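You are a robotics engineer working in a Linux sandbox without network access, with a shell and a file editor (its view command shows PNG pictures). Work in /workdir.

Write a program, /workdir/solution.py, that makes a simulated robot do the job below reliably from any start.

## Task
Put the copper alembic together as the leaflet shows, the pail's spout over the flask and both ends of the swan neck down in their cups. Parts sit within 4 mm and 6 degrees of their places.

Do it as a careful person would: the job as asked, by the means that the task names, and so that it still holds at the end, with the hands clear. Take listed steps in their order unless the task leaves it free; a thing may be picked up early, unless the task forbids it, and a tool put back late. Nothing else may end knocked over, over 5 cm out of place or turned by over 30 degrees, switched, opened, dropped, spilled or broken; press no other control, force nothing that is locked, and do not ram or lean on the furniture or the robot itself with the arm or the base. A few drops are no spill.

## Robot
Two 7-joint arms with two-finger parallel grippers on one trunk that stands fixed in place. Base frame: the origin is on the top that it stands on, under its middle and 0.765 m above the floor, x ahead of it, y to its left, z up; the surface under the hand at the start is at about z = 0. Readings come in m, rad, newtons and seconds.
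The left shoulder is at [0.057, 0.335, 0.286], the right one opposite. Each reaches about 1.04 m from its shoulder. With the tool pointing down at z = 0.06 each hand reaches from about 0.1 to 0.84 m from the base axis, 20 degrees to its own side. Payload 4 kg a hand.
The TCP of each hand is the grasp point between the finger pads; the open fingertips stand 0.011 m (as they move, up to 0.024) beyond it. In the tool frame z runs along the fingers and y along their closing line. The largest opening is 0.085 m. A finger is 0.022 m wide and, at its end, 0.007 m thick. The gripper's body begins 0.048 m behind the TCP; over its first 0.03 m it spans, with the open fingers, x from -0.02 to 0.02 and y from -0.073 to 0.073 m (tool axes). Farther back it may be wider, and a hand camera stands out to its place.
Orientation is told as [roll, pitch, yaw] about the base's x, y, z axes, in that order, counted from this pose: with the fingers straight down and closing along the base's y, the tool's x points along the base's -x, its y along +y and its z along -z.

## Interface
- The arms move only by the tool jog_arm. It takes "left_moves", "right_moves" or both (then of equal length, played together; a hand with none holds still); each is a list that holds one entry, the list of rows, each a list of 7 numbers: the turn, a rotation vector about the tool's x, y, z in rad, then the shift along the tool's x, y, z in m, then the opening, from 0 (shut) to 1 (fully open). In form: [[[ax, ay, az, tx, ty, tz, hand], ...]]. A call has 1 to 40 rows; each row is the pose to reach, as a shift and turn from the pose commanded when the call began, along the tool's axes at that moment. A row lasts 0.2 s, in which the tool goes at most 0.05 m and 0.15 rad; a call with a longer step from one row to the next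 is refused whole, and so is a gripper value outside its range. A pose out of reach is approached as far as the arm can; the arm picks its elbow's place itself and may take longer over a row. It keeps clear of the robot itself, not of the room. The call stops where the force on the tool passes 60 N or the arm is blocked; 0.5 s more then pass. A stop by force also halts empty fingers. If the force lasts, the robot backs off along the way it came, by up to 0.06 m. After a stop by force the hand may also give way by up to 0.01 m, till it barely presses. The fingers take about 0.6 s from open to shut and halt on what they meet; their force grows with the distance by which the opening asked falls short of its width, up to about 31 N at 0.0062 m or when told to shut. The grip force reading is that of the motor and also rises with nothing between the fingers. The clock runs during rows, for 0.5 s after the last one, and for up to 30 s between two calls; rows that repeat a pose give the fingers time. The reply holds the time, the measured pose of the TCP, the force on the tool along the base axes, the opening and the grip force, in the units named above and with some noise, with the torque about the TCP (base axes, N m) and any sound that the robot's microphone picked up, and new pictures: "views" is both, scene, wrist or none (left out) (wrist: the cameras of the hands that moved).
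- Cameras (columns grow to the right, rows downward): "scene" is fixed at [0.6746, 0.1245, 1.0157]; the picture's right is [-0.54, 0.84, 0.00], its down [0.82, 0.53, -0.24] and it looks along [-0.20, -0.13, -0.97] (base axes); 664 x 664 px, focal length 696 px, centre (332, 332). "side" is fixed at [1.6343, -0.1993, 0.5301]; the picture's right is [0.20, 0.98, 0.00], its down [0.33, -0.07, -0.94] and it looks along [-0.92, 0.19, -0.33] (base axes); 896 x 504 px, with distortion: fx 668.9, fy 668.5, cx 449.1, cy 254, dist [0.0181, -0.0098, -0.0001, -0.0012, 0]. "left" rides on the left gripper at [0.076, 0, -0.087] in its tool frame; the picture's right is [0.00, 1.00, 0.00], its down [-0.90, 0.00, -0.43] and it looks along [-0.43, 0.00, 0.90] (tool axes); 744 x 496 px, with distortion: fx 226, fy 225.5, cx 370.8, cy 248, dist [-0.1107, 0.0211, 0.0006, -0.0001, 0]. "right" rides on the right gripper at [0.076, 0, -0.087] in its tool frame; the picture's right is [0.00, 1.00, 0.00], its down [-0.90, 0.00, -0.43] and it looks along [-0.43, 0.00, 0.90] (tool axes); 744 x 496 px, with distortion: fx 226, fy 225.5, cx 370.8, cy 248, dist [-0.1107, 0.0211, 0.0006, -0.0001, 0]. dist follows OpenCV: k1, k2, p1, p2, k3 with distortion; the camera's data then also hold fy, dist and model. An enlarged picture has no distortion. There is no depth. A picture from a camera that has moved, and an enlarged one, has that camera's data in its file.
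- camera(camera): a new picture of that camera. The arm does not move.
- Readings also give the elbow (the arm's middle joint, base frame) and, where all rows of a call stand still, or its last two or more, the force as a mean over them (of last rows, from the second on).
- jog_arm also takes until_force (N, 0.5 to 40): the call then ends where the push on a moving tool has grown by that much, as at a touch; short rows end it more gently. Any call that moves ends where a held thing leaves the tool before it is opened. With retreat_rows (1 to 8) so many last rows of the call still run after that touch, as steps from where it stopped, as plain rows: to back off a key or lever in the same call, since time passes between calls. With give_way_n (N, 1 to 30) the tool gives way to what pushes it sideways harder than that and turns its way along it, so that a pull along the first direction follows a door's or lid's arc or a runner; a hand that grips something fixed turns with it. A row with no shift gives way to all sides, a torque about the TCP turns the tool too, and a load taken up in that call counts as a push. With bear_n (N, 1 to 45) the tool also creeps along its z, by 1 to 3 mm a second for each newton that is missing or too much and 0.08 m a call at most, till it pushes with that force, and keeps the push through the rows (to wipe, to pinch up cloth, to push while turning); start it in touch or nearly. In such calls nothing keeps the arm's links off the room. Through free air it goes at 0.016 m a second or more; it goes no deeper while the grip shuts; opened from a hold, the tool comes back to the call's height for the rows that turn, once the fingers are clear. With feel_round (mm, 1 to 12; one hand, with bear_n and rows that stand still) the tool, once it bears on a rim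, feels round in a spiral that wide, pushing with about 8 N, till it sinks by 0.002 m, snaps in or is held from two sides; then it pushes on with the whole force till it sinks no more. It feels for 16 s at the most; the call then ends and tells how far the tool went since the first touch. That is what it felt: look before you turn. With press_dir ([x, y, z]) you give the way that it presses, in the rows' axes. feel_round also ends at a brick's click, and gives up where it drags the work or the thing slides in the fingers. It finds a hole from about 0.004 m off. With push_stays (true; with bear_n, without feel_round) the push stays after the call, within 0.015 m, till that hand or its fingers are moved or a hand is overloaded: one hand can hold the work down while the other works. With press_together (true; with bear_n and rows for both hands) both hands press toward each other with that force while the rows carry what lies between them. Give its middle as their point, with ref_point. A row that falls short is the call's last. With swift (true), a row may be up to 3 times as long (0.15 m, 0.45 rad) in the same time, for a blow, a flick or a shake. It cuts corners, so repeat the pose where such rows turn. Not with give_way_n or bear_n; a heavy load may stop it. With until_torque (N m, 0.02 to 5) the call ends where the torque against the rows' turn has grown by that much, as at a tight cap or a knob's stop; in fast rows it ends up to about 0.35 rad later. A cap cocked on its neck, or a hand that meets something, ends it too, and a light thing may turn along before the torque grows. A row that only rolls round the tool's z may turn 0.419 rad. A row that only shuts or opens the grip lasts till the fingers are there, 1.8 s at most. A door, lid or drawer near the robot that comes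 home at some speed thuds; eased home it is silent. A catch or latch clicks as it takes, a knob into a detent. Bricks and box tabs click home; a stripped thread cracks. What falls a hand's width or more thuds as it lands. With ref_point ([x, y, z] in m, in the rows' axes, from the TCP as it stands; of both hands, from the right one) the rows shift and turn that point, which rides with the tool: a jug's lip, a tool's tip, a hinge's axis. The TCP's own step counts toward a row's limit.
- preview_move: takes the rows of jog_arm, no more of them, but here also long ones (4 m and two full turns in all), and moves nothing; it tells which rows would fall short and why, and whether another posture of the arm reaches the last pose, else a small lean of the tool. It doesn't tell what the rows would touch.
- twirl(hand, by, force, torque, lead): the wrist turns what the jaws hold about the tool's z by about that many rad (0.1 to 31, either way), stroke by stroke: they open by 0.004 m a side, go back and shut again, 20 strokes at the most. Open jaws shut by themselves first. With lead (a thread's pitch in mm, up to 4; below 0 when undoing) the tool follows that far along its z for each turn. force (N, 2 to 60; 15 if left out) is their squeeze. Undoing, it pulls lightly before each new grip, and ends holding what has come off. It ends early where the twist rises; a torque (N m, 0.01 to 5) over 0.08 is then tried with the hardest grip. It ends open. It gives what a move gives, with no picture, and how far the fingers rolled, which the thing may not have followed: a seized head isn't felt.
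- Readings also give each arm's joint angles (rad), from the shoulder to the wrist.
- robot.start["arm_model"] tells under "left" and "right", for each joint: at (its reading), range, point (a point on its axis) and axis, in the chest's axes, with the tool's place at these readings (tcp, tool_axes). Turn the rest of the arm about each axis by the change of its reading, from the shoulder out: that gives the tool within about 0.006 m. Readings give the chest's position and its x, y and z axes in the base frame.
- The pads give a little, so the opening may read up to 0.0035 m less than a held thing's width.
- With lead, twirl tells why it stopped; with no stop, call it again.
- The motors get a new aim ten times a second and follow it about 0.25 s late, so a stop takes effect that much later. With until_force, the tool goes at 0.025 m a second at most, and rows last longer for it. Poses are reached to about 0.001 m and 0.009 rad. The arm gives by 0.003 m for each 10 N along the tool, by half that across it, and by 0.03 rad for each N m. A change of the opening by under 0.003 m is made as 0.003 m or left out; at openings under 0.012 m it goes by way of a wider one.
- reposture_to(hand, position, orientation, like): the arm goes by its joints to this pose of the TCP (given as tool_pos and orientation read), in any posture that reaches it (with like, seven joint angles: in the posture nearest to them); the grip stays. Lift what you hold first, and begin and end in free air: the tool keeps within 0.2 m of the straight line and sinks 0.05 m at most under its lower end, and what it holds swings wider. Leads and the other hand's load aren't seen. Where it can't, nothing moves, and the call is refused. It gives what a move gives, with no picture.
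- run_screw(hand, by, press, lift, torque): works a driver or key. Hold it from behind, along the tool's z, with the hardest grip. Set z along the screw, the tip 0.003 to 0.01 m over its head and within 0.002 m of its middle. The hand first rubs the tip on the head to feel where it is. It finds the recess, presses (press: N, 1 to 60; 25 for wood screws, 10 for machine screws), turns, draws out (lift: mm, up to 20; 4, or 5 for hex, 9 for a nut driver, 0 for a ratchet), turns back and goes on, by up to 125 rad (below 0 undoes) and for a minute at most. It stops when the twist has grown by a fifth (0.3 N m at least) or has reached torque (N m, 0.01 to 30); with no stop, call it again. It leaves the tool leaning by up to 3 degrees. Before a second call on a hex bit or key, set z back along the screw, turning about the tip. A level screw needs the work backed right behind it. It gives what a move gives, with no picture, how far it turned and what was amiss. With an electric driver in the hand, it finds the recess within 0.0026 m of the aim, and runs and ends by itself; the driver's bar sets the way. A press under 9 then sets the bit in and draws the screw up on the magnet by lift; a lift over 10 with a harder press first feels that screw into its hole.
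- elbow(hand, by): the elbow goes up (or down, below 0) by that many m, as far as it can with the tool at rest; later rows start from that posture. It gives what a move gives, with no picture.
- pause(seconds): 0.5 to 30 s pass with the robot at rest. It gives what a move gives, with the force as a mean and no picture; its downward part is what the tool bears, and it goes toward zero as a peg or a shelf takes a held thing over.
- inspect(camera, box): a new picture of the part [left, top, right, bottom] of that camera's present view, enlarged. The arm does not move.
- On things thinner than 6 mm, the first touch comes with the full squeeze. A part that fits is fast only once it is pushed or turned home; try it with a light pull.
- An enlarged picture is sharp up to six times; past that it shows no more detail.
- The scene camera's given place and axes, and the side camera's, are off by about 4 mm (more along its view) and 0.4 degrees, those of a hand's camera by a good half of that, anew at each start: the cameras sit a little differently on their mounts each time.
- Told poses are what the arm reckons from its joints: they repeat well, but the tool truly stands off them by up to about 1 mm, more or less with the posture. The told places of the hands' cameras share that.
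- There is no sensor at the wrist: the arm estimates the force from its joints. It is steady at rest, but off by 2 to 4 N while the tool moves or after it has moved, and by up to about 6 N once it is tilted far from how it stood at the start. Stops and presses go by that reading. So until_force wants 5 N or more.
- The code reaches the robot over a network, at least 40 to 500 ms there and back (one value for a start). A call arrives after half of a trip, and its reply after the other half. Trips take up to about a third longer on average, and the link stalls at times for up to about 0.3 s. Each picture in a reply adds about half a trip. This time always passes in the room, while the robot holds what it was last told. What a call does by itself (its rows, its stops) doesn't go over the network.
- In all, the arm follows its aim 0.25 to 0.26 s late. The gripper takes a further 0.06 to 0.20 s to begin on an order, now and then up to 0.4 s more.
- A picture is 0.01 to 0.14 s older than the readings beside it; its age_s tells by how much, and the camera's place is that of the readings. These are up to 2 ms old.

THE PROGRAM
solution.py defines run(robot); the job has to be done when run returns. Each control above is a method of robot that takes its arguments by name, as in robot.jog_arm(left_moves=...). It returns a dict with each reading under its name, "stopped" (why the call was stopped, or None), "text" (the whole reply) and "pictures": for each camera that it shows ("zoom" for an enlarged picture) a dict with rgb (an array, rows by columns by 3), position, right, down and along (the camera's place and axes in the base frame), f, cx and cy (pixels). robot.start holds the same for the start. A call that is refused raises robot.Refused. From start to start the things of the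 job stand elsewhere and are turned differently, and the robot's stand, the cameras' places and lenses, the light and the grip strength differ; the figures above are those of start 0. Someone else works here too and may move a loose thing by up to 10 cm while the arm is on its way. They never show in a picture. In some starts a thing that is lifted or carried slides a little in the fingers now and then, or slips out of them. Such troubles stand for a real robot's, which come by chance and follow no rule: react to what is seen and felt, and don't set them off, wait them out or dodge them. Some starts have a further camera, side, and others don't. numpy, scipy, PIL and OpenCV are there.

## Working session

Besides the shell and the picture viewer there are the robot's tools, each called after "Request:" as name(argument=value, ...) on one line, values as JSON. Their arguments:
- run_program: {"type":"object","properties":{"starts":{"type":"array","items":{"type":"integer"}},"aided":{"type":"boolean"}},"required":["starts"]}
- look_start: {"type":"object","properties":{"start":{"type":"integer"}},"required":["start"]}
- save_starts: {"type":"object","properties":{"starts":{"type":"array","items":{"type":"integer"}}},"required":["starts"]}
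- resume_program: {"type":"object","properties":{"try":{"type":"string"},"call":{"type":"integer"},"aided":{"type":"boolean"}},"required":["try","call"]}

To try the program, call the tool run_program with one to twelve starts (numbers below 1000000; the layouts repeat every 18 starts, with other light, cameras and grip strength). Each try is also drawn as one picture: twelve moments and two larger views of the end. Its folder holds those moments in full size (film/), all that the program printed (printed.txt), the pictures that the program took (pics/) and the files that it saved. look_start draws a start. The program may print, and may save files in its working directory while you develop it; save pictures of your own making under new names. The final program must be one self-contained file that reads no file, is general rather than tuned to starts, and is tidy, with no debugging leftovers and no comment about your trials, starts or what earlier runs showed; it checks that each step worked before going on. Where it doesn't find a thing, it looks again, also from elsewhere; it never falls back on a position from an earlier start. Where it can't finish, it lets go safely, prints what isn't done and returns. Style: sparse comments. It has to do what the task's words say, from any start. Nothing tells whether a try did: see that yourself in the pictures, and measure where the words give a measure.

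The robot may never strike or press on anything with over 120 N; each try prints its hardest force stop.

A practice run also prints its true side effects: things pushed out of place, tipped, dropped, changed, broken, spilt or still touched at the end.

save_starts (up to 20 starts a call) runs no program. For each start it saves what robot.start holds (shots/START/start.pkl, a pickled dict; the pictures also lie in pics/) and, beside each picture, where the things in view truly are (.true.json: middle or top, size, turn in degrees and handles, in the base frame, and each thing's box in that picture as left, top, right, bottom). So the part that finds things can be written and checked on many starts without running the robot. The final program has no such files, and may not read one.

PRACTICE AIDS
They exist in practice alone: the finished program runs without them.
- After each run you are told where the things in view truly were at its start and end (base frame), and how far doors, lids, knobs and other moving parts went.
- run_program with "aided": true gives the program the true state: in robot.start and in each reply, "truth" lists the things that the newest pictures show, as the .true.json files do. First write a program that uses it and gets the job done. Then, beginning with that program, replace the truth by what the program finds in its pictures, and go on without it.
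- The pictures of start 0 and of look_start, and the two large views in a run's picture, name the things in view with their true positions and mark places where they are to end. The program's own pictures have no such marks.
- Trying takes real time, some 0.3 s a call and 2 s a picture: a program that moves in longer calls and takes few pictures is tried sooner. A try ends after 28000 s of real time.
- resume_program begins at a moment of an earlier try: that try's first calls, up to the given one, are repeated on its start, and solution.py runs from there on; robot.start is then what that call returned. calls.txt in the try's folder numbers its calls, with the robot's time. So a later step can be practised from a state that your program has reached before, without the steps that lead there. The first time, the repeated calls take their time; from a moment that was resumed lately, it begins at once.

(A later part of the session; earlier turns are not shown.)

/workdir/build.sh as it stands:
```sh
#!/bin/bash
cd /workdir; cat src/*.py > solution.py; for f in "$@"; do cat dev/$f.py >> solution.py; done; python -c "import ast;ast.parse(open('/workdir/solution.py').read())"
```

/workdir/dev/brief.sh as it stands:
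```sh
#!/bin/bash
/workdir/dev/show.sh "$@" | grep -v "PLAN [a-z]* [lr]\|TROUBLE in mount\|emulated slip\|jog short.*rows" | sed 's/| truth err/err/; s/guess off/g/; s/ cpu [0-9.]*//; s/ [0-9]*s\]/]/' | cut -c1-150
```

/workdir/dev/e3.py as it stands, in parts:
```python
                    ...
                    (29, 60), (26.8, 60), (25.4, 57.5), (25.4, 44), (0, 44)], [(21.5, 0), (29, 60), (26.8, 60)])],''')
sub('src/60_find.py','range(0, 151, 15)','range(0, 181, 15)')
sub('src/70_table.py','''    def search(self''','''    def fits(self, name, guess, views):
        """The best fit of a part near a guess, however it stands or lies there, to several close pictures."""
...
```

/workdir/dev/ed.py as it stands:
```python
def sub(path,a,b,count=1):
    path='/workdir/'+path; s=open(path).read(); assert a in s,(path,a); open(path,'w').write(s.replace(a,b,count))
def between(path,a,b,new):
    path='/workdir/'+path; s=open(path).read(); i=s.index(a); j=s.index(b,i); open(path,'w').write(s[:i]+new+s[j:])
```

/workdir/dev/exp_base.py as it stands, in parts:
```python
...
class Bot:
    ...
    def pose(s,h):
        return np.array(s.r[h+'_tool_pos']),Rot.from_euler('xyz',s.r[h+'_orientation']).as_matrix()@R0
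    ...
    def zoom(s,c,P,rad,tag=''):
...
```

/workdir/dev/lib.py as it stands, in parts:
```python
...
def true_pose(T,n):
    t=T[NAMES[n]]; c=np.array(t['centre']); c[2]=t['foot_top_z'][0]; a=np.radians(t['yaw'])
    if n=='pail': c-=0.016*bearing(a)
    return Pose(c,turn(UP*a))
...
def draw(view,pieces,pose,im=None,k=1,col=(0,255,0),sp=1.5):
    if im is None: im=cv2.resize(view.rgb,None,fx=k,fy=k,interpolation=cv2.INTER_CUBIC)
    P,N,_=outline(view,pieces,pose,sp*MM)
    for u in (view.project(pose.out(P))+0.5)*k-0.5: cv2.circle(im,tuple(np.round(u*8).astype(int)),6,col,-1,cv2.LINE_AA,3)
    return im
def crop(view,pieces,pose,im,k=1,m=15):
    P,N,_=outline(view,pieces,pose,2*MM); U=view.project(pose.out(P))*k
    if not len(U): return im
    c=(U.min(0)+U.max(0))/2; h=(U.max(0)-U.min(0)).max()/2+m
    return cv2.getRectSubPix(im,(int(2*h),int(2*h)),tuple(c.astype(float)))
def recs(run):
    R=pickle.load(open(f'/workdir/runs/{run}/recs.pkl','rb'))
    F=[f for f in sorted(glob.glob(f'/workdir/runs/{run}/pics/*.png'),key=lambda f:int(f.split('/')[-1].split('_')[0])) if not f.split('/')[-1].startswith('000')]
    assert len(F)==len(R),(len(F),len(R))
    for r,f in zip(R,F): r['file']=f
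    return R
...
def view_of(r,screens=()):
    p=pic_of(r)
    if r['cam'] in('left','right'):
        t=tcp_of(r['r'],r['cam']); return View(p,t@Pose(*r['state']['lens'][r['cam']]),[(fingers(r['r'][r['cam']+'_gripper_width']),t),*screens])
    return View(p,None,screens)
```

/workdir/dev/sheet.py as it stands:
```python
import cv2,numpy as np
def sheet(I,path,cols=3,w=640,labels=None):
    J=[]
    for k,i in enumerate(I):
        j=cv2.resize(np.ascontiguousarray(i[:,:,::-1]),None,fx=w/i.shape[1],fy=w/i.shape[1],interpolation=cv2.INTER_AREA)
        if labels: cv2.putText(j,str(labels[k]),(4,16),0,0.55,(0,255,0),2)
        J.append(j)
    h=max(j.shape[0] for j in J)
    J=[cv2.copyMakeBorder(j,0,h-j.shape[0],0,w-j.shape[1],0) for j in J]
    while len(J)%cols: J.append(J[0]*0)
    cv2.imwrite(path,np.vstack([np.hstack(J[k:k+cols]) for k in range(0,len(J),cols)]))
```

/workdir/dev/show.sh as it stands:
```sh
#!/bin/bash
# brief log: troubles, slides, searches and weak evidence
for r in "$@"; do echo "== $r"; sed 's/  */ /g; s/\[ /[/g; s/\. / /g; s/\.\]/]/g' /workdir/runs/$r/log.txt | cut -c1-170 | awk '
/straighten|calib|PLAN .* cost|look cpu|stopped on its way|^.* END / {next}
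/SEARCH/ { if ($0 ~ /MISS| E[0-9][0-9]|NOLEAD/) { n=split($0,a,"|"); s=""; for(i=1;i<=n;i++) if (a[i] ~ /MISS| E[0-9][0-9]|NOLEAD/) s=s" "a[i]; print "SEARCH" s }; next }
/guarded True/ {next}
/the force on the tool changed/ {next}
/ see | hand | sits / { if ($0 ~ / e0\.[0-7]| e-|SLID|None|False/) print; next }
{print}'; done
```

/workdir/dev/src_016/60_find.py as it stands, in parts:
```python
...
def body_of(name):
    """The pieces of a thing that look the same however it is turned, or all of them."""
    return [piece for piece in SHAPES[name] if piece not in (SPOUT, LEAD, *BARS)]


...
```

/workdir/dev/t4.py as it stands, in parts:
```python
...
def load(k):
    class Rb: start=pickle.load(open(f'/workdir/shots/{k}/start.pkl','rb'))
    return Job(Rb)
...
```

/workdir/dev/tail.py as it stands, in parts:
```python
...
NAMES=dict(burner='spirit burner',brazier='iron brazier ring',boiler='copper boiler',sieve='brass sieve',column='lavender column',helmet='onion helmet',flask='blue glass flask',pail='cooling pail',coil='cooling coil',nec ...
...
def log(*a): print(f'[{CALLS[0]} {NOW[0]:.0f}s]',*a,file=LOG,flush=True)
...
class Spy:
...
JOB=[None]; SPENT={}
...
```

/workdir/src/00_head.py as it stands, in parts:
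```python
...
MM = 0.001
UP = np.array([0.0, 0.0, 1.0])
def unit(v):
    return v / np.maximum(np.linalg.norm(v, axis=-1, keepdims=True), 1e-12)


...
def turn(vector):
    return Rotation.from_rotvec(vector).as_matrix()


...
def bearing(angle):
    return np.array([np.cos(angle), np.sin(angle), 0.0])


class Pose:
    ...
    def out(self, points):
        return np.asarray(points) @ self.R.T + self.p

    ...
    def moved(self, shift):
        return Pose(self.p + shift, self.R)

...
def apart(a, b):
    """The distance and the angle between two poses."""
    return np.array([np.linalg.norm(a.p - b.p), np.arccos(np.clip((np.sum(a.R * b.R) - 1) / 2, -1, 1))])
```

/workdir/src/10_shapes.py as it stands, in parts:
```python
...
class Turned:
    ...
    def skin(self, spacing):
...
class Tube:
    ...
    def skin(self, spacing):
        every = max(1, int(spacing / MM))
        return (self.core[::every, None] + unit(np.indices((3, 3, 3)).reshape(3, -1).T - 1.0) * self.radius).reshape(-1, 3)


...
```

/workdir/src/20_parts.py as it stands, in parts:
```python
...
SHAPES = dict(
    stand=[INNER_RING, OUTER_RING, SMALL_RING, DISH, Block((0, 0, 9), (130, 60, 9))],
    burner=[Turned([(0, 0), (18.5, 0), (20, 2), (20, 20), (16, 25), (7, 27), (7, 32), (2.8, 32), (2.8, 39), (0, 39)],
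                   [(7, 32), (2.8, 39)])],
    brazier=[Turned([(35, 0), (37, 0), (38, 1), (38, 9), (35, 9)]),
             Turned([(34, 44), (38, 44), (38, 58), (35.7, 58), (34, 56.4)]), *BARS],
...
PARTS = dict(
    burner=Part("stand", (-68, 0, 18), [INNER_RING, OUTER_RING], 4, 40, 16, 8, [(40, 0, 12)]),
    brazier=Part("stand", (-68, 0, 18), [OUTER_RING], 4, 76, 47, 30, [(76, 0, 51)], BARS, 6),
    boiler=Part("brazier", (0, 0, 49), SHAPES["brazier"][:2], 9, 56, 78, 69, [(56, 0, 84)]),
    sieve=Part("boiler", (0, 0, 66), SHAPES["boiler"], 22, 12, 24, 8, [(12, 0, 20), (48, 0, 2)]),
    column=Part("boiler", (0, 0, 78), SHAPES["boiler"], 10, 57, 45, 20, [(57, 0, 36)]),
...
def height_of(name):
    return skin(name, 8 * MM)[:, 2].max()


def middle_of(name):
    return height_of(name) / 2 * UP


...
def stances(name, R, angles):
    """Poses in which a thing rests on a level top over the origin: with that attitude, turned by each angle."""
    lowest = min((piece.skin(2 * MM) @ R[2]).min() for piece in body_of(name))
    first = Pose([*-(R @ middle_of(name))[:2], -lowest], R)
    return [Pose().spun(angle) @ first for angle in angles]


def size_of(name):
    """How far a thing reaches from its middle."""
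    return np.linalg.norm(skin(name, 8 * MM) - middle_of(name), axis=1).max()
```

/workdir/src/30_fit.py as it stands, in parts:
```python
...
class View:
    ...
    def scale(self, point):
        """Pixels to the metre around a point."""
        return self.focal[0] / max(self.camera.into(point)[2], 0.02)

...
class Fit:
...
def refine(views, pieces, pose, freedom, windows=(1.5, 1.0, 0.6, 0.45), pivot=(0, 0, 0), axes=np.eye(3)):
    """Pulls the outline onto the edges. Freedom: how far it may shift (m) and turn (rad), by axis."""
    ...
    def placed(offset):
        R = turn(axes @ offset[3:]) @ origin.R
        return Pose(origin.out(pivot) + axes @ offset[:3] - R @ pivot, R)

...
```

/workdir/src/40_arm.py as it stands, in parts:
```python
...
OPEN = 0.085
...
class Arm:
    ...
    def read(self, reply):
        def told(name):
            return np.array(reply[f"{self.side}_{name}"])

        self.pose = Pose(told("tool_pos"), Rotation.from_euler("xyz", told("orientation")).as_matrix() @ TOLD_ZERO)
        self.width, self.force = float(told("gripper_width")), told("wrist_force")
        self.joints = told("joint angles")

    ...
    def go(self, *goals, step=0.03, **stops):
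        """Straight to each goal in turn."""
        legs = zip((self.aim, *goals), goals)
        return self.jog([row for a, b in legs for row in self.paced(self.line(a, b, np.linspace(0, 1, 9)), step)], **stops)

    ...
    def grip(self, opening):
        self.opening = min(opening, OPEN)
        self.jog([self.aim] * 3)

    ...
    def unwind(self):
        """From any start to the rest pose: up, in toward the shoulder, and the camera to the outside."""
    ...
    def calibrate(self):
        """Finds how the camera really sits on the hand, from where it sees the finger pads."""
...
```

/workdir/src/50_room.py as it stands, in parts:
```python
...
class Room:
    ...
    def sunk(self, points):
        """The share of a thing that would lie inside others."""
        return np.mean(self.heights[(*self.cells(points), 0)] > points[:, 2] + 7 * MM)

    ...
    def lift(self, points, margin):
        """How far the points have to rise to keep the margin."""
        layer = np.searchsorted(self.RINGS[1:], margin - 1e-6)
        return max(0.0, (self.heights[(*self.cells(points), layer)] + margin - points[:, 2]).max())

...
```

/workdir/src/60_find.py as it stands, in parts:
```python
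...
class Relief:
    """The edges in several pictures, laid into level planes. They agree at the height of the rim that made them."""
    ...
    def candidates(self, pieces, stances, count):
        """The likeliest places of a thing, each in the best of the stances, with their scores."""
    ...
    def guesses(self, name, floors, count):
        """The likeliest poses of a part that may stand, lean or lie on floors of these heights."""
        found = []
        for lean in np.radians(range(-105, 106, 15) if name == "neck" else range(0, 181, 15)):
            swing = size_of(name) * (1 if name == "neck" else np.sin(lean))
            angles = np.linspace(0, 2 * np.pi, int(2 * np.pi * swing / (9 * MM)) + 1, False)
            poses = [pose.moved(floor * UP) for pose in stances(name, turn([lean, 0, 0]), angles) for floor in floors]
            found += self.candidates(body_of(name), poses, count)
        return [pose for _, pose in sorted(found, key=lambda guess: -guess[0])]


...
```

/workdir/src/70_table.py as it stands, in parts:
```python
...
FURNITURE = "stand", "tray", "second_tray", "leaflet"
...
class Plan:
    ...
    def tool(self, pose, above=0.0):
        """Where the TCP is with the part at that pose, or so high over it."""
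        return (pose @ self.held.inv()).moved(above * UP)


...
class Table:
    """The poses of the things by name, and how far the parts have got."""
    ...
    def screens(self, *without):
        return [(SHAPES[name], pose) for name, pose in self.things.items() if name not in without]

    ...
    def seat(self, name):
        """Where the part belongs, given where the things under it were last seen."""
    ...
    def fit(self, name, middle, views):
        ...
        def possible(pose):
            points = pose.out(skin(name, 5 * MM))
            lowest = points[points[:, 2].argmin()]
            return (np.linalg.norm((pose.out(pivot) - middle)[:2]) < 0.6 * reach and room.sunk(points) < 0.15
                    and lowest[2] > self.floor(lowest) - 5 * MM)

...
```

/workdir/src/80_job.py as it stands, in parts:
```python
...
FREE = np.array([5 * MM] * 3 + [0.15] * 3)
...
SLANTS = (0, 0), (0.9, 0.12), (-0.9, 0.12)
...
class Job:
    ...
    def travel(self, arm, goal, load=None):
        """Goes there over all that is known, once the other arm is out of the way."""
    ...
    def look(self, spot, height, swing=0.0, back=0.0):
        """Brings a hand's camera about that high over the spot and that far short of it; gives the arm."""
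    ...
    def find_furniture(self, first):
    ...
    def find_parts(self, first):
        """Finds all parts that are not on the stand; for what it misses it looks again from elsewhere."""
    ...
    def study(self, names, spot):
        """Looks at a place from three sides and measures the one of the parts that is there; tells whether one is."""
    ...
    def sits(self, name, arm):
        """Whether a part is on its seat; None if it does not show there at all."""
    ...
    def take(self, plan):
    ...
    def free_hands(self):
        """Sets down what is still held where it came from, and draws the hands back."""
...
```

```bash
cd /workdir && sed 's/  */ /g' runs/020_start58/log.txt | awk -F'[][]' '$2+0>1130 && $2+0<1152 || $2+0>1311 && $2+0<1356' | grep -v straighten | cut -c1-170; grep -E "^ *(34[3-7])\b" runs/020_start57/calls.txt | cut -c1-250; cd dev; cat > k5.py <<'E'
from lib import *
R=pickle.load(open('/workdir/runs/020_start56/recs.pkl','rb'))
for r in R:
    if r['tag'].startswith('study col') and r['call']<600: print(r['call'],r['cam'],np.round(r['pic']['position'],3),np.round(r['pic']['along'],2),round(r['pic']['f']))
print({n:(np.round(p[0],3),round(np.degrees(Pose(*p).yaw))) for n,p in R[-1]['state']['things'].items() if n in FURNITURE},R[-1]['state']['flowers'])
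S=pickle.load(open(glob.glob('/workdir/shots/*/start.pkl')[0],'rb')); print([np.round(j['range'],2) for j in S['arm_model']['left']['joints']] if 'joints' in S['arm_model']['left'] else S['arm_model']['left'])
E
python k5.py; grep calib ../runs/020_start56/log.txt
```

```text
[1131 2736s] STUDY neck e1.22 at [352. 69. 13.] lean 97 guess off 1 | truth err [ 0. 0. -0.] tilt 97 cpu 12
[1131 2736s] PLAN neck left [305. 111. 35.] w10 head -115->-113 tilt -29->68 FALLEN cpu 0.3
[1135 2758s] see take neck : neck e0.90 s1.00 shift [0.5 0.5 0. ] vs truth [33.6 53.1 25.7] yaw 0
[1137 2764s] guarded True err [-0.6 -0.2 -0.6] F [-0.4 -0.2 0.5] lag [-0.7 0.4 -0.4]
[1138 2764s] see take neck : neck e0.91 s1.00 shift [ 0.6 -0. 0. ] vs truth [34.2 53.1 25.7] yaw 0
[1144 2776s] hand e0.88 s0.97 shift [ 0.1 -0. -1.4] turn [-0.1 -6.7 -0.1] w 10.5 SLID
[1144 2776s] see put neck : coil e1.48 s0.81 shift [ 1.6 0.6 -0. ] vs truth [0. 0.5 1. ] yaw 6
[1144 2776s] see put neck : helmet e0.96 s0.97 shift [-0.7 -0.4 -0. ] vs truth [ 1. -0.9 -0. ] yaw -54
[1147 2780s] hand e0.68 s0.94 shift [ 0.1 -0.1 -7. ] turn [ 0.1 -6.3 -0.1] w 10.5 SLID
[1149 2784s] guarded True err [-1. -0.7 1.7] F [ 1. -2. 4.6] lag [-0.5 0.8 -0.4]
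[1150 2786s] !! jog_arm None ['heard: thud'] at [0.4992, 0.0055, 0.234] rows 3
[1151 2788s] MOVED swan neck [0.412, -0.07, 0.016] 97.0 -> [0.413, -0.07, 0.013] 99.0 76
[1312 3207s] STUDY neck e1.16 at [360. 298. 15.] lean 94 guess off 1 | truth err [1. 1. 0.] tilt 93 cpu 13
[1312 3207s] PLAN neck right [311. 249. 36.] w10 head -81->50 tilt -40->54 FALLEN cpu 0.7
[1321 3243s] see take neck : neck e1.28 s1.00 shift [1.4 1.2 0. ] vs truth [-7.1 63.4 16.5] yaw -1
[1323 3248s] guarded True err [-0.4 0.4 0. ] F [-1.3 -0.7 1.8] lag [0.2 0.1 0.7]
[1324 3248s] see take neck : neck e1.07 s0.95 shift [0.5 1.5 0. ] vs truth [-6.6 64.9 16.5] yaw -1
[1333 3267s] hand e0.94 s0.93 shift [ 3.5 -0. -7.9] turn [ 0. 0.1 -0. ] w 10.5 SLID
[1333 3267s] see put neck : coil e1.10 s0.80 shift [ 1.4 -0.4 0. ] vs truth [ 0.8 -1.5 1. ] yaw 7
[1333 3267s] see put neck : helmet e1.13 s0.98 shift [-0.5 -1.1 -0. ] vs truth [ 0.2 -1.5 -0. ] yaw -53
[1336 3272s] hand e0.90 s0.93 shift [ 0.9 -0. 1.1] turn [ 0.1 1. -0.1] w 10.5 SLID
[1338 3276s] guarded False err [ 1.3 -0.3 5.2] F [-1.2 -4.4 8.2] lag [-0.1 0.6 -0.3]
[1339 3276s] hand e0.91 s0.90 shift [-0.4 0. -2.1] turn [ 0. -0.3 -0. ] w 10.5 SLID
[1341 3282s] guarded False err [-0.5 -1.2 6.1] F [-1.9 -4.8 16. ] lag [-1.3 -0.8 2.1]
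[1342 3282s] hand e0.92 s0.90 shift [ 0.5 0. -0.5] turn [ 0.1 -0.6 -0. ] w 10.5 
[1343 3284s] jog short right [11.5 1.2] joints [0.28, 0.24, 0.15, 2.01, -1.42, 0.58, 1.86] goal [566. -96. 318.] rows 3
[1346 3287s] hand e0.95 s0.93 shift [ 0. -0. 0.2] turn [ 0.2 -0.5 -0.2] w 10.5 
[1346 3287s] see put neck : coil e1.17 s0.90 shift [-0.4 0.6 0. ] vs truth [ 0.4 -0.9 1. ] yaw 7
[1346 3287s] see put neck : helmet e1.20 s0.99 shift [ 0.7 0.9 -0. ] vs truth [ 0.8 -1.6 -0. ] yaw -54
[1349 3292s] hand e0.76 s0.90 shift [-8.6 -0. 5.7] turn [ 0. 2.9 -0. ] w 10.5 SLID
[1351 3296s] MOVED onion helmet [0.577, -0.08, 0.229] 56.0 -> [0.578, -0.079, 0.23] 56.0 3
[1351 3296s] guarded True err [-0.1 -0.4 -0.4] F [-1.2 -2.8 1.3] lag [ 0. -0.4 0.8]
[1352 3297s] MOVED onion helmet [0.578, -0.079, 0.23] 56.0 -> [0.577, -0.08, 0.229] 56.0 0
[1355 3301s] sits neck False e0.66 s0.99 off [2.4 6.2 1. ] lean 1.3 vs truth [-0.4 2.4 2. ] yaw 4 [0.189, 0.316]
[1355 3301s] TROUBLE in put : the neck does not sit right
343 1067.9 s jog_arm
344 1068.3 s inspect
345 1070.7 s jog_arm
346 1075.3 s jog_arm
347 1076.9 s jog_arm
547 right [ 0.48 -0.2   0.32] [ 0.07 -0.09 -0.99] 967
556 left [ 0.48 -0.19  0.32] [ 0.06 -0.1  -0.99] 958
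565 right [ 0.52 -0.18  0.28] [ 0.04 -0.16 -0.99] 880
567 right [ 0.47 -0.19  0.3 ] [ 0.1  -0.13 -0.99] 879
575 left [ 0.49 -0.22  0.3 ] [ 0.02 -0.03 -1.  ] 805
583 right [ 0.46 -0.2   0.3 ] [ 0.12 -0.12 -0.99] 879
{'leaflet': (array([ 0.27, -0.22,  0.  ]), 140), 'stand': (array([ 0.44, -0.04, -0.  ]), 135), 'tray': (array([ 0.74, -0.14,  0.  ]), -47), 'second_tray': (array([0.35, 0.24, 0.  ]), -47)} [ 0.56 -0.44]
{'at': [-0.31416, 0.45187, -0.82816, 1.46625, 0.33458, 1.36764, 2.61101], 'range': [[-3.05433, 3.05433], [-2.19911, 2.19911], [-3.05433, 3.05433], [0.03491, 2.53073], [-3.05433, 3.05433], [-2.04204, 2.04204], [-3.05433, 3.05433]], 'point': [[0.06, 0.33, -0.1283], [0.0583, 0.3351, 0.0], [0.1437, 0.3696, 0.1893], [0.2284, 0.3925, 0.3806], [0.4019, 0.2838, 0.3411], [0.4913, 0.2311, 0.3199], [0.4915, 0.2308, 0.1524]], 'axis': [[0.0, 0.0, -1.0], [-0.309, 0.9511, 0.0], [0.4153, 0.1349, 0.8996], [0.4214, 0.8479, -0.3217], [0.8452, -0.4958, -0.1997], [0.506, 0.8625, 0.0001], [0.0018, -0.0009, -1.0]], 'slides': [False, False, False, False, False, False, False], 'tcp': [0.4918, 0.2307, 0.0104], 'tool_axes': [[-1.0, -0.0001, -0.0018], [-0.0001, 1.0, -0.0009], [0.0018, -0.0009, -1.0]]}
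[6 13s] calib left e1.74 s1.00 [-2.3  3.2  0.6] [-2.8 -0.7  1. ]
[12 28s] calib right e1.71 s1.00 [ 0.4 -2.5  0. ] [-1.8 -0.4  1.5]
```

```bash
cd /workdir && cat > solution.py <<'E'
import os, pickle
def run(robot):
    print(os.getcwd(), len(os.listdir('pics')) if os.path.isdir('pics') else os.listdir('.'), [k for k in robot.start if 'tool' not in k][:30], list(robot.start['pictures']))
    pickle.dump(robot.start, open('start.pkl', 'wb'))
E
```

```text
(no output)
```

Request:
resume_program(try="020_start56", call=565, aided=true)

```text
start 56: the program ran to its end; ended at 1357 s after 0 calls; force stops 0; side effects: none; picture: runs/021_start56/film.png
truly, at the start (base frame, m): alembic stand middle [0.44, -0.042, 0.049], turned 135.0 degrees; spirit burner middle [0.749, -0.055, 0.028], turned -175.0 degrees; onion helmet middle [0.623, -0.156, 0.042], turned 133.0 degrees; iron brazier ring middle [0.707, 0.053, 0.029], turned -149.0 degrees; lavender column middle [0.682, -0.244, 0.038], turned 133.0 degrees; copper boiler middle [0.765, -0.174, 0.052], turned 133.0 degrees; swan neck middle [0.276, 0.139, 0.075], turned 134.0 degrees; brass sieve middle [0.591, -0.039, 0.015], turned 126.0 degrees; cooling coil middle [0.283, 0.308, 0.061], turned -32.0 degrees; cooling pail middle [0.454, 0.257, 0.046], turned 147.0 degrees; blue glass flask middle [0.358, 0.218, 0.036], turned 154.0 degrees; alembic leaflet middle [0.271, -0.212, 0.133], turned 139.0 degrees; alembic part tray middle [0.345, 0.247, 0.043], turned 134.0 degrees; flower bunch middle [0.57, -0.456, 0.254], turned 45.0 degrees; flower jug middle [0.598, -0.458, 0.101], turned -5.0 degrees; alembic part tray middle [0.74, -0.142, 0.007], turned 133.0 degrees
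truly, at the end (base frame, m): alembic stand middle [0.441, -0.043, 0.049], turned 135.0 degrees; spirit burner middle [0.557, -0.135, 0.027], turned -102.0 degrees; onion helmet middle [0.604, -0.148, 0.042], turned 158.0 degrees; iron brazier ring middle [0.489, -0.091, 0.047], turned 15.0 degrees; lavender column middle [0.547, -0.295, 0.029], turned 147.0 degrees; copper boiler middle [0.489, -0.091, 0.111], turned 135.0 degrees; swan neck middle [0.276, 0.139, 0.075], turned 134.0 degrees; brass sieve middle [0.489, -0.09, 0.148], turned 122.0 degrees; cooling coil middle [0.283, 0.308, 0.061], turned -32.0 degrees; cooling pail middle [0.454, 0.257, 0.046], turned 147.0 degrees; blue glass flask middle [0.358, 0.218, 0.036], turned 154.0 degrees; alembic leaflet middle [0.271, -0.212, 0.133], turned 139.0 degrees; flower bunch middle [0.57, -0.456, 0.254], turned 45.0 degrees; alembic part tray middle [0.345, 0.247, 0.043], turned 134.0 degrees
truly, parts that move: giftbox right inner wall turns from 90 (shut) to 0 (open) degrees: 0 at the start, 0 to 0 on the way, 0 at the end; giftbox right back ear turns from 90 (shut) to 0 (open) degrees: 0 at the start, 0 to 0 on the way, 0 at the end
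/workdir/runs/021_start56 ['.link', 'solution.py', 'printed.txt'] ['stopped', 'text', 'time', 'left_orientation', 'left_wrist_force', 'left_ft_torque', 'left_gripper_width', 'left_gripper_force', 'left_joint angles', 'left_elbow', 'right_orientation', 'right_wrist_force', 'right_ft_torque', 'right_gripper_width', 'right_gripper_force', 'right_joint angles', 'right_elbow', 'chest position', 'chest axes', 'truth', 'pictures', 'arm_model'] []
```

```bash
cd /workdir && ls -la runs/021_start56 runs/021_start56/pics 2>/dev/null | head -30; ls runs/021_start56/pics | wc -l; cat solution.py | head -5; ls shots | head -30
```

```text
runs/021_start56:
total 1528
drwxr-xr-x  3 agent agent    4096 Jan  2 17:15 .
drwxr-xr-x 76 agent agent    4096 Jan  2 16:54 ..
-rw-r--r--  1 agent agent   12093 Jan  1  1970 calls.txt
drwxr-xr-x  2 agent agent    4096 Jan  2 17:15 film
-rw-r--r--  1 agent agent 1520760 Jan  1  1970 film.png
-rw-r--r--  1 agent agent     444 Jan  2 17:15 printed.txt
-rw-r--r--  1 agent agent     263 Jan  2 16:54 solution.py
-rw-r--r--  1 agent agent    5298 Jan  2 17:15 start.pkl
0
import os, pickle
def run(robot):
    print(os.getcwd(), len(os.listdir('pics')) if os.path.isdir('pics') else os.listdir('.'), [k for k in robot.start if 'tool' not in k][:30], list(robot.start['pictures']))
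    pickle.dump(robot.start, open('start.pkl', 'wb'))
0
1
10
11
12
13
14
15
16
17
2
3
4
5
6
7
8
9ls: cannot access 'runs/021_start56/pics': No such file or directory
```

```bash
cd /workdir && cat > dev/resume.py <<'E'

# ---- experiment: go on from a moment of an earlier try
def restore(robot, source, call):
    for side in ('left','right'): robot.start['pictures'][side]=robot.camera(camera=side)['pictures'][side]
    spy=Spy(robot); job=JOB[0]=Job(spy)
    rec=[r for r in pickle.load(open(f'/workdir/runs/{source}/recs.pkl','rb')) if r['call']<=call][-1]; st=rec['state']
    for k,t in rec['truth'].items(): TRUTH.setdefault(k,t)
    job.table.things={n:Pose(*p) for n,p in st['things'].items()}; job.table.flowers=st['flowers']
    for arm in job.arms:
        arm.lens=Pose(*st['lens'][arm.side]); arm.unwind=arm.calibrate=lambda:None
    for n in PARTS:
        if n in job.table.things and PARTS[n].base in (*job.table.seated,'stand') and apart(job.table.seat(n),job.table.things[n])[0]<0.004:
            job.table.seated.add(n); job.table.placed.add(n)
    log('RESTORED',job.table.seated)
    return job
def run(robot):
    try: exec(open('/workdir/dev/script.py').read(),globals(),dict(robot=robot))
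    except Exception: log(traceback.format_exc()[-900:]); print('EXC',traceback.format_exc()[-400:])
    pickle.dump(RECS,open('recs.pkl','wb'))
E
cat > dev/script.py <<'E'
job=restore(robot,'020_start56',565)
job.study(['column'],np.array([0.547,-0.295,0.029]))
for slant in SLANTS:
    arm=job.look(job.table.things['burner'].p+0.039*UP,0.16,slant[0],0.08); job.sits('burner',arm)
E
./build.sh tail resume
```

```text
(no output)
```

Request:
resume_program(try="020_start56", call=565, aided=true)

```text
start 56: the program ran to its end; ended at 1441 s after 38 calls; force stops 0; side effects: none; picture: runs/022_start56/film.png
truly, at the start (base frame, m): alembic stand middle [0.44, -0.042, 0.049], turned 135.0 degrees; spirit burner middle [0.749, -0.055, 0.028], turned -175.0 degrees; onion helmet middle [0.623, -0.156, 0.042], turned 133.0 degrees; iron brazier ring middle [0.707, 0.053, 0.029], turned -149.0 degrees; lavender column middle [0.682, -0.244, 0.038], turned 133.0 degrees; copper boiler middle [0.765, -0.174, 0.052], turned 133.0 degrees; swan neck middle [0.276, 0.139, 0.075], turned 134.0 degrees; brass sieve middle [0.591, -0.039, 0.015], turned 126.0 degrees; cooling coil middle [0.283, 0.308, 0.061], turned -32.0 degrees; cooling pail middle [0.454, 0.257, 0.046], turned 147.0 degrees; blue glass flask middle [0.358, 0.218, 0.036], turned 154.0 degrees; alembic leaflet middle [0.271, -0.212, 0.133], turned 139.0 degrees; alembic part tray middle [0.345, 0.247, 0.043], turned 134.0 degrees; flower bunch middle [0.57, -0.456, 0.254], turned 45.0 degrees; flower jug middle [0.598, -0.458, 0.101], turned -5.0 degrees; alembic part tray middle [0.74, -0.142, 0.007], turned 133.0 degrees
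truly, at the end (base frame, m): alembic stand middle [0.441, -0.043, 0.049], turned 135.0 degrees; spirit burner middle [0.557, -0.135, 0.027], turned -102.0 degrees; onion helmet middle [0.604, -0.148, 0.042], turned 158.0 degrees; iron brazier ring middle [0.489, -0.091, 0.047], turned 15.0 degrees; lavender column middle [0.547, -0.295, 0.029], turned 147.0 degrees; copper boiler middle [0.489, -0.091, 0.111], turned 135.0 degrees; swan neck middle [0.276, 0.139, 0.075], turned 134.0 degrees; brass sieve middle [0.489, -0.09, 0.148], turned 122.0 degrees; cooling coil middle [0.283, 0.308, 0.061], turned -32.0 degrees; cooling pail middle [0.454, 0.257, 0.046], turned 147.0 degrees; blue glass flask middle [0.358, 0.218, 0.036], turned 154.0 degrees; alembic leaflet middle [0.271, -0.212, 0.133], turned 139.0 degrees; alembic part tray middle [0.345, 0.247, 0.043], turned 134.0 degrees; alembic part tray middle [0.74, -0.142, 0.007], turned 133.0 degrees; flower jug middle [0.598, -0.458, 0.101], turned -5.0 degrees
```

```bash
cd /workdir; dev/brief.sh 022_start56; cd dev; cat > k6.py <<'E'
from lib import *
R=[r for r in pickle.load(open('/workdir/runs/022_start56/recs.pkl','rb'))]
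F=sorted(f for f in glob.glob('/workdir/runs/022_start56/pics/*zoom.png'))
print(len(R),len(F))
ims=[]
for r,f in zip(R,F):
    r['file']=f; v=view_of(r); n=r['tag'].split()[1]; st=R[-1]['state']['things']
    im=draw(v,SHAPES[n],Pose(*st[n]),sp=3); ims.append(cv2.resize(im,(440,int(440*im.shape[0]/im.shape[1])),interpolation=cv2.INTER_AREA))
h=max(i.shape[0] for i in ims); ims=[np.pad(i,((0,h-i.shape[0]),(0,0),(0,0))) for i in ims]
cv2.imwrite('o.png',np.vstack([np.hstack(ims[:3]),np.hstack(ims[3:6])])[:,:,::-1])
E
python k6.py
```

```text
== 022_start56
[0] RESTORED {'burner', 'boiler', 'brazier', 'sieve'}
[17] STUDY column e0.59 at [543 -292 34] lean 91 g 5 err [-4 3 5] tilt 90
[26] sits burner None e0.00 s0.00 off [0 0 0] lean 0.0 vs truth [-69 44.1 24 ] yaw 102 [-0.006, 0.06]
[28] sits burner None e0.00 s0.00 off [0 0 0] lean 0.0 vs truth [-69 44.1 24 ] yaw 102 [-0.006, 0.06]
[36] sits burner None e0.00 s0.00 off [0 0 0] lean 0.0 vs truth [-69 44.1 24 ] yaw 102 [-0.006, 0.06]
6 6
```

View /workdir/dev/o.png

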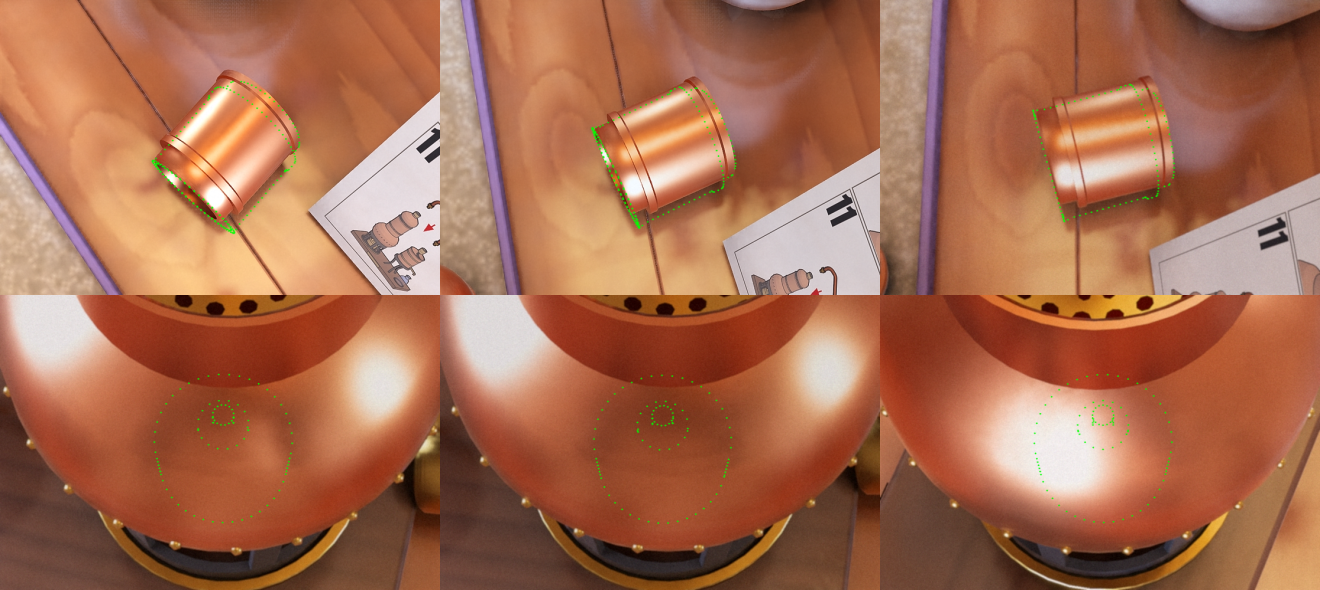

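```bash
cd /workdir/dev && cat > k7.py <<'E'
from lib import *
import time
R=pickle.load(open('/workdir/runs/022_start56/recs.pkl','rb'))[:3]
for r,f in zip(R,sorted(glob.glob('/workdir/runs/022_start56/pics/*zoom.png'))): r['file']=f
tb=Table({k:Pose(*p) for k,p in R[-1]['state']['things'].items() if k!='column'})
V=[view_of(r,tb.screens('column','rack')) for r in R]; c=np.array([0.547,-0.295,0.029]); n='column'; piv=middle_of(n); reach=size_of(n)+0.03
G=Relief(V,c[:2]-reach,c[:2]+reach,2*MM).guesses(n,(0,8*MM,18*MM),4)
def show(t,s):
    f=refine(V,SHAPES[n],s,FREE,(5,3,2,1),piv); 
    print(t,'start',np.round((s.out(piv)-c)*1e3),'ax',np.round(s.R[:,2],1),'-> e%.2f'%f.evidence,np.round((f.pose.out(piv)-c)*1e3),np.round(f.pose.R[:,2],2))
for g in G[:10]:
    show('as is',g); show('flip ',Pose(g.out(piv),turn(np.pi*UP)@g.R)@Pose(-piv))
E
OMP_NUM_THREADS=1 python k7.py
```

```text
as is start [-16.  14.  25.] ax [-0.8  0.5 -0.3] -> e0.50 [-15.  12.  21.] [-0.82  0.52 -0.26]
flip  start [-16.  14.  25.] ax [ 0.8 -0.5 -0.3] -> e0.31 [-16.  14.  25.] [ 0.77 -0.57 -0.3 ]
as is start [-6.  4.  8.] ax [0.6 0.8 0. ] -> e0.53 [-4.  3.  4.] [ 0.53  0.85 -0.02]
flip  start [-6.  4.  8.] ax [-0.6 -0.8  0. ] -> e0.58 [-3.  2. -0.] [-0.55 -0.84  0.  ]
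as is start [-10.  10.  15.] ax [ 0.7 -0.5  0.5] -> e0.46 [-10.   9.  14.] [ 0.73 -0.48  0.49]
flip  start [-10.  10.  15.] ax [-0.7  0.5  0.5] -> e0.29 [-11.   9.  12.] [-0.7   0.49  0.52]
as is start [-34.  26.   7.] ax [-0.8  0.5 -0.3] -> e0.35 [-33.  24.   1.] [-0.8   0.53 -0.28]
flip  start [-34.  26.   7.] ax [ 0.8 -0.5 -0.3] -> e0.19 [-34.  25.   3.] [ 0.77 -0.56 -0.29]
as is start [  2. -10.   7.] ax [ 0.7 -0.6 -0.3] -> e0.33 [  2. -10.   5.] [ 0.76 -0.59 -0.26]
flip  start [  2. -10.   7.] ax [-0.7  0.6 -0.3] -> e0.33 [ 3. -9.  8.] [-0.74  0.6  -0.3 ]
as is start [-38.  28.  18.] ax [ 0.9 -0.5  0. ] -> e0.21 [-39.  27.  15.] [ 0.84 -0.53 -0.06]
flip  start [-38.  28.  18.] ax [-0.9  0.5  0. ] -> e0.25 [-37.  28.  18.] [-0.89  0.45  0.03]
as is start [-24.  16.  29.] ax [-0.8  0.3 -0.5] -> e0.39 [-23.  17.  28.] [-0.79  0.35 -0.5 ]
flip  start [-24.  16.  29.] ax [ 0.8 -0.3 -0.5] -> e0.26 [-24.  16.  28.] [ 0.79 -0.34 -0.5 ]
as is start [-10.   6.   4.] ax [ 0.7 -0.6  0.3] -> e0.39 [-9.  6.  2.] [ 0.76 -0.61  0.21]
flip  start [-10.   6.   4.] ax [-0.7  0.6  0.3] -> e0.30 [-10.   5.   4.] [-0.73  0.63  0.26]
as is start [-24.  14.   8.] ax [ 0.5 -0.2  0.9] -> e0.32 [-23.  14.   7.] [ 0.48 -0.13  0.87]
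flip  start [-24.  14.   8.] ax [-0.5  0.2  0.9] -> e0.27 [-24.  14.   8.] [-0.45  0.16  0.88]
as is start [-8.  0.  6.] ax [0.  0.3 1. ] -> e0.35 [-5. -0.  3.] [-0.08  0.25  0.96]
flip  start [-8.  0.  6.] ax [-0.  -0.3  1. ] -> e0.26 [-7.  0.  4.] [-0.01 -0.22  0.98]
```

```bash
cd /workdir/dev && cat > k8.py <<'E'
exec(open('k7.py').read().split('G=Relief')[0])
ax=unit(np.array([-0.545,-0.839,0])); R0=turn(np.cross(UP,ax)*np.pi/2); P=Pose(c,R0)@Pose(-piv)
ims=[]
for w in ((0.6,),(1.5,1,0.6),(5,3,2,1)):
    f=refine(V,SHAPES[n],P,FREE,w,piv); print(w,'%.2f'%f.evidence,np.round((f.pose.out(piv)-c)*1e3,1),[round(refine([v],SHAPES[n],f.pose,[MM]*3+[0]*3,(1.5,1,0.6)).evidence,2) for v in V])
for v in V:
    im=draw(v,SHAPES[n],P,k=2,sp=1.5); ims.append(cv2.resize(crop(v,SHAPES[n],P,im,2,40),(440,440)))
print([v.rgb.shape for v in V],[v.scale(c) for v in V])
cv2.imwrite('o.png',np.hstack(ims)[:,:,::-1])
E
OMP_NUM_THREADS=1 python k8.py
```

```text
(0.6,) 0.78 [-0.3  0.4  0.6] [1.35, 1.37, 1.31]
(1.5, 1, 0.6) 1.01 [-0.3  0.4  0.4] [1.36, 1.38, 1.34]
(5, 3, 2, 1) 0.99 [-0.3  0.4  0.4] [1.36, 1.38, 1.33]
[(500, 744, 3), (500, 744, 3), (500, 744, 3)] [np.float64(3062.9290541520954), np.float64(3073.4660303367277), np.float64(3185.2298406756327)]
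```

View /workdir/dev/o.png

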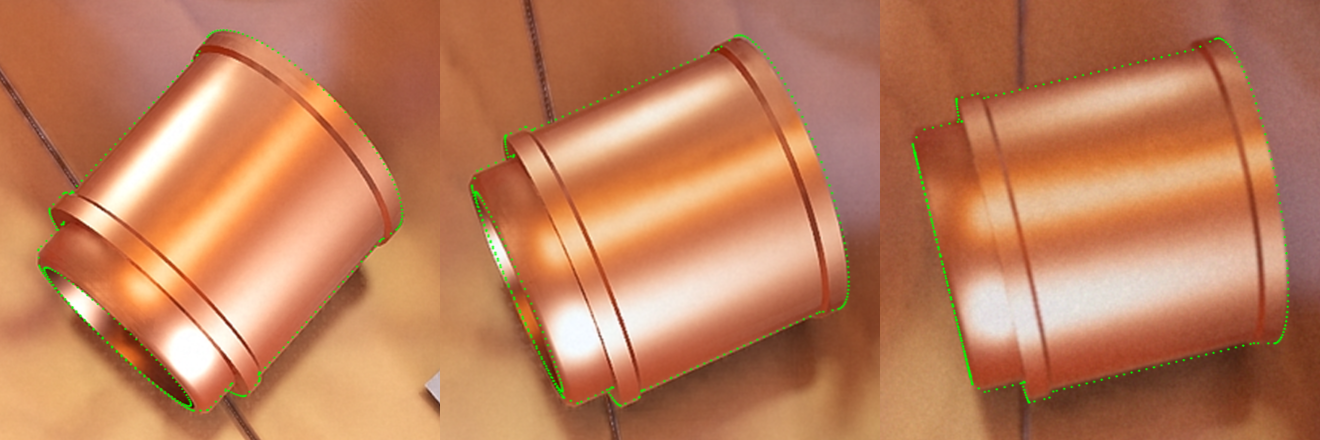

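```bash
cd /workdir && cat dev/drop.py; cat dev/t6.py
```

```text
# ---- experiment: drop parts on the way, see how they land
def state_of(n):
    t=TRUTH[NAMES[n]]; return f"{t['centre']} yaw {t['yaw']} tilt {t['tilt']} z {t['foot_top_z']}"
def assemble(self):
    rng=np.random.default_rng(int(self.robot.start['right_tool_pos'][0]*1e6)); table=self.table
    for arm in self.arms: arm.unwind(); arm.calibrate()
    self.survey(0)
    for name in PARTS:
        for rep in range(4):
          try:
            if TRUTH[NAMES[name]]['tilt']>3: break
            t=true_pose(name)
            if name!='neck' or rep: table.things[name]=t
            keep=dict(table.things)
            for m in list(PARTS)[:list(PARTS).index(name)]: table.things[m]=table.seat(m)
            plan=table.advance(self.arms,name)
            if plan is None: table.things=keep; log('no plan',name); break
            seat=table.seat(name); virtual=dict(table.things); table.things=keep
            self.take(plan); virtual.pop(name); real=table.things; table.things=virtual
            goal=self.lookout(plan); table.things=real
            arm=plan.arm; legs=table.room().way(arm,goal,np.vstack([hand_points(arm.width),plan.load]))
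            rows=[row for leg in legs if max(apart(leg[0],leg[-1]))>0.3*MM for row in arm.paced(leg,0.022)]
            k=min(int(rng.integers(8,24)),len(rows)-3); first=rows[:k+3]
            data=[[float(x) for x in (*turn_of(s.R),*s.p,0 if i<k else min(1,(arm.width+0.012)/OPEN))] for i,s in enumerate(arm.aim.inv()@p for p in first)]
            arm.read(self.robot.jog_arm(**{arm.side+'_moves':[data]},views='none')); arm.aim=arm.pose; arm.opening=OPEN; self.carried=None
            at=(rows[k]@plan.held).p; arm.go(arm.aim.moved(0.08*UP)); self.robot.pause(seconds=2)
            self.robot.camera(camera='scene'); self.robot.camera(camera=arm.side); 
            log('DROP',name,'row',k,'of',len(rows),'foot at',np.round(at*1e3),'->',state_of(name))
            for m in PARTS:
                if m not in table.things or TRUTH[NAMES[m]]['tilt']<3: 
                    if m!='neck' or name=='neck': table.things[m]=true_pose(m)
          except (Trouble,self.robot.Refused) as e:
            log('trouble',e); self.free_hands(); table.things.setdefault(name,true_pose(name)); break
    TAG[0]='after'
    for sweep in range(2):
        for spot in SWEEP[::(-1)**sweep]:
            arm=self.look(spot,0.42,*SLANTS[sweep]); arm.view(spot+0.23*np.array([bearing(a) for a in HEADINGS]))
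    for n in PARTS: log('FINAL',n,state_of(n))
Job.assemble=assemble
from t4 import *
import collections
def lying(n,lean,yaw):
    R=turn(np.radians(lean)*np.array([1,0,0]))@turn(UP*np.random.default_rng(int(yaw*100)).choice([-1,1])*2.1*(n=='pail'))
    return stances(n,R,[yaw])[0]
def ways(j,tb,p): return ''
if __name__=='__main__':
  C=collections.defaultdict(collections.Counter)
  for i in range(int(sys.argv[1]),int(sys.argv[2])):
    k,j,tb=layout(i); t=time.time(); out=[]; rng=np.random.default_rng(i)
    for n in PARTS:
        home=tb.things[n]; room=tb.room(n)
        for _ in range(200):
            p=home.p+rng.uniform(0,1)*(tb.seat(n).p-home.p)+rng.normal(0,0.035,3); p[2]=tb.floor(p)
            lean=rng.choice(dict(burner=(132,132,90),boiler=(20,100),sieve=(127,),helmet=(119,),neck=(90,-90)).get(n,(90,))); pose=lying(n,lean,rng.uniform(0,6.28)).moved(p)
            if room.lift(pose.out(skin(n,4*MM)),0.002)<0.004 and p[2]<0.01: break
        tb.things[n]=pose; s=''
        for step in range(3):
            q=tb.advance(j.arms,n)
            if q: s+=f'w{q.width*1e3:.0f}{q.arm.side[0]}{tilt(q.tool(tb.things[n])):.0f}>{tilt(q.tool((q.spot or tb.seat(n))@q.stance)):.0f}'+('~' if q.stance.lean>0.01 else '')+ways(j,tb,q); kind='direct' if step==0 else 'detour'; break
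            try: q=tb.detour(j.arms,n); s+=f'D({q.name[:3]}{ways(j,tb,q)})'; tb.things[q.name]=q.spot@q.stance
            except Trouble: s+='NONE'; kind='none'; break
        C[n][kind+('!' if '!' in s else '')]+=1
        out.append(f'{n[:3]}{lean} {s}')
        tb.things[n]=tb.seat(n); tb.seated.add(n); tb.placed.add(n)
    print(k,'|'.join(out),'%.0f'%(time.time()-t),flush=True)
  print({n:dict(c) for n,c in C.items()})
```

```bash
cd /workdir && cat > dev/drop.py <<'E'

# ---- experiment: let parts fall at random places, take the close views
def assemble(self):
    rng=np.random.default_rng(int(self.robot.start['right_tool_pos'][0]*1e6)); table=self.table
    for arm in self.arms: arm.unwind(); arm.calibrate()
    self.find_furniture(0); self.find_parts(0)
    for name in ('burner','flask','brazier','pail'):
        table.things['keep']=table.things[name]; keep=table.things.pop('keep')
        for swing,_ in SLANTS:
            table.things[name]=table.seat(name)
            try: self.sits(name,self.look(table.things[name].p+height_of(name)*UP,0.16,swing,0.08))
            except Trouble: pass
        table.things[name]=keep
    for name in PARTS:
        try:
            if TRUTH[NAMES[name]]['tilt']>3: continue
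            if name!='neck': table.things[name]=true_pose(name)
            room=table.room(name); home=table.things[name]
            for _ in range(300):
                p=home.p+rng.uniform(0,1)*(table.things['stand'].p-home.p)+rng.normal(0,0.05,3); p[2]=table.floor(p)
                if room.lift(skin(name,8*MM)*[1.3,1.3,1]+p,0.004)<0.016:
                    plan=table.plan(self.arms,name,[Pose(R=turn(rng.uniform(0.6,1.1)*bearing(a))@home.R) for a in rng.uniform(0,6.28,6)],Pose(p+0.06*UP))
                    if plan: break
            self.take(plan); arm=plan.arm
            self.travel(arm,plan.tool(plan.spot@plan.stance),plan.load); self.carried=None
            arm.grip(OPEN); arm.go(arm.aim.moved(0.08*UP)); self.robot.pause(seconds=3); self.robot.camera(camera=arm.side); self.robot.camera(camera='scene')
            t=TRUTH[NAMES[name]]; log('DROP',name,t['centre'],t['tilt'])
            if t['centre'][2]>0 and not self.study([name],np.array([*t['centre'][:2]+rng.normal(0,0.008,2),0.02])):
                table.things[name]=Pose(t['centre'])@Pose(-middle_of(name))
        except (Trouble,self.robot.Refused) as e:
            log('trouble',e)
            try: self.free_hands()
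            except Trouble: pass
Job.assemble=assemble
E
cat > dev/k9.py <<'E'
from ed import *
sub('src/70_table.py','''            return (np.linalg.norm((pose.out(pivot) - middle)[:2]) < 0.6 * reach and room.sunk(points) < 0.15
                    and lowest[2] > self.floor(lowest) - 5 * MM)''','''            return (np.linalg.norm((pose.out(pivot) - middle)[:2]) < 0.6 * reach and room.sunk(points) < 0.15
                    and lowest[2] > self.floor(lowest) - 5 * MM and room.lift(points, 6 * MM) > 0)''')
sub('src/60_find.py','''            poses = [pose.moved(floor * UP) for pose in stances(name, turn([lean, 0, 0]), angles) for floor in floors]
            found += self.candidates(body_of(name), poses, count)''','''            poses = stances(name, turn([lean, 0, 0]), angles)
            for floor in floors:
                found += self.candidates(body_of(name), [pose.moved(floor * UP) for pose in poses], count)''')
E
cd dev && python k9.py && cd .. && ./build.sh tail drop
```

```text
(no output)
```

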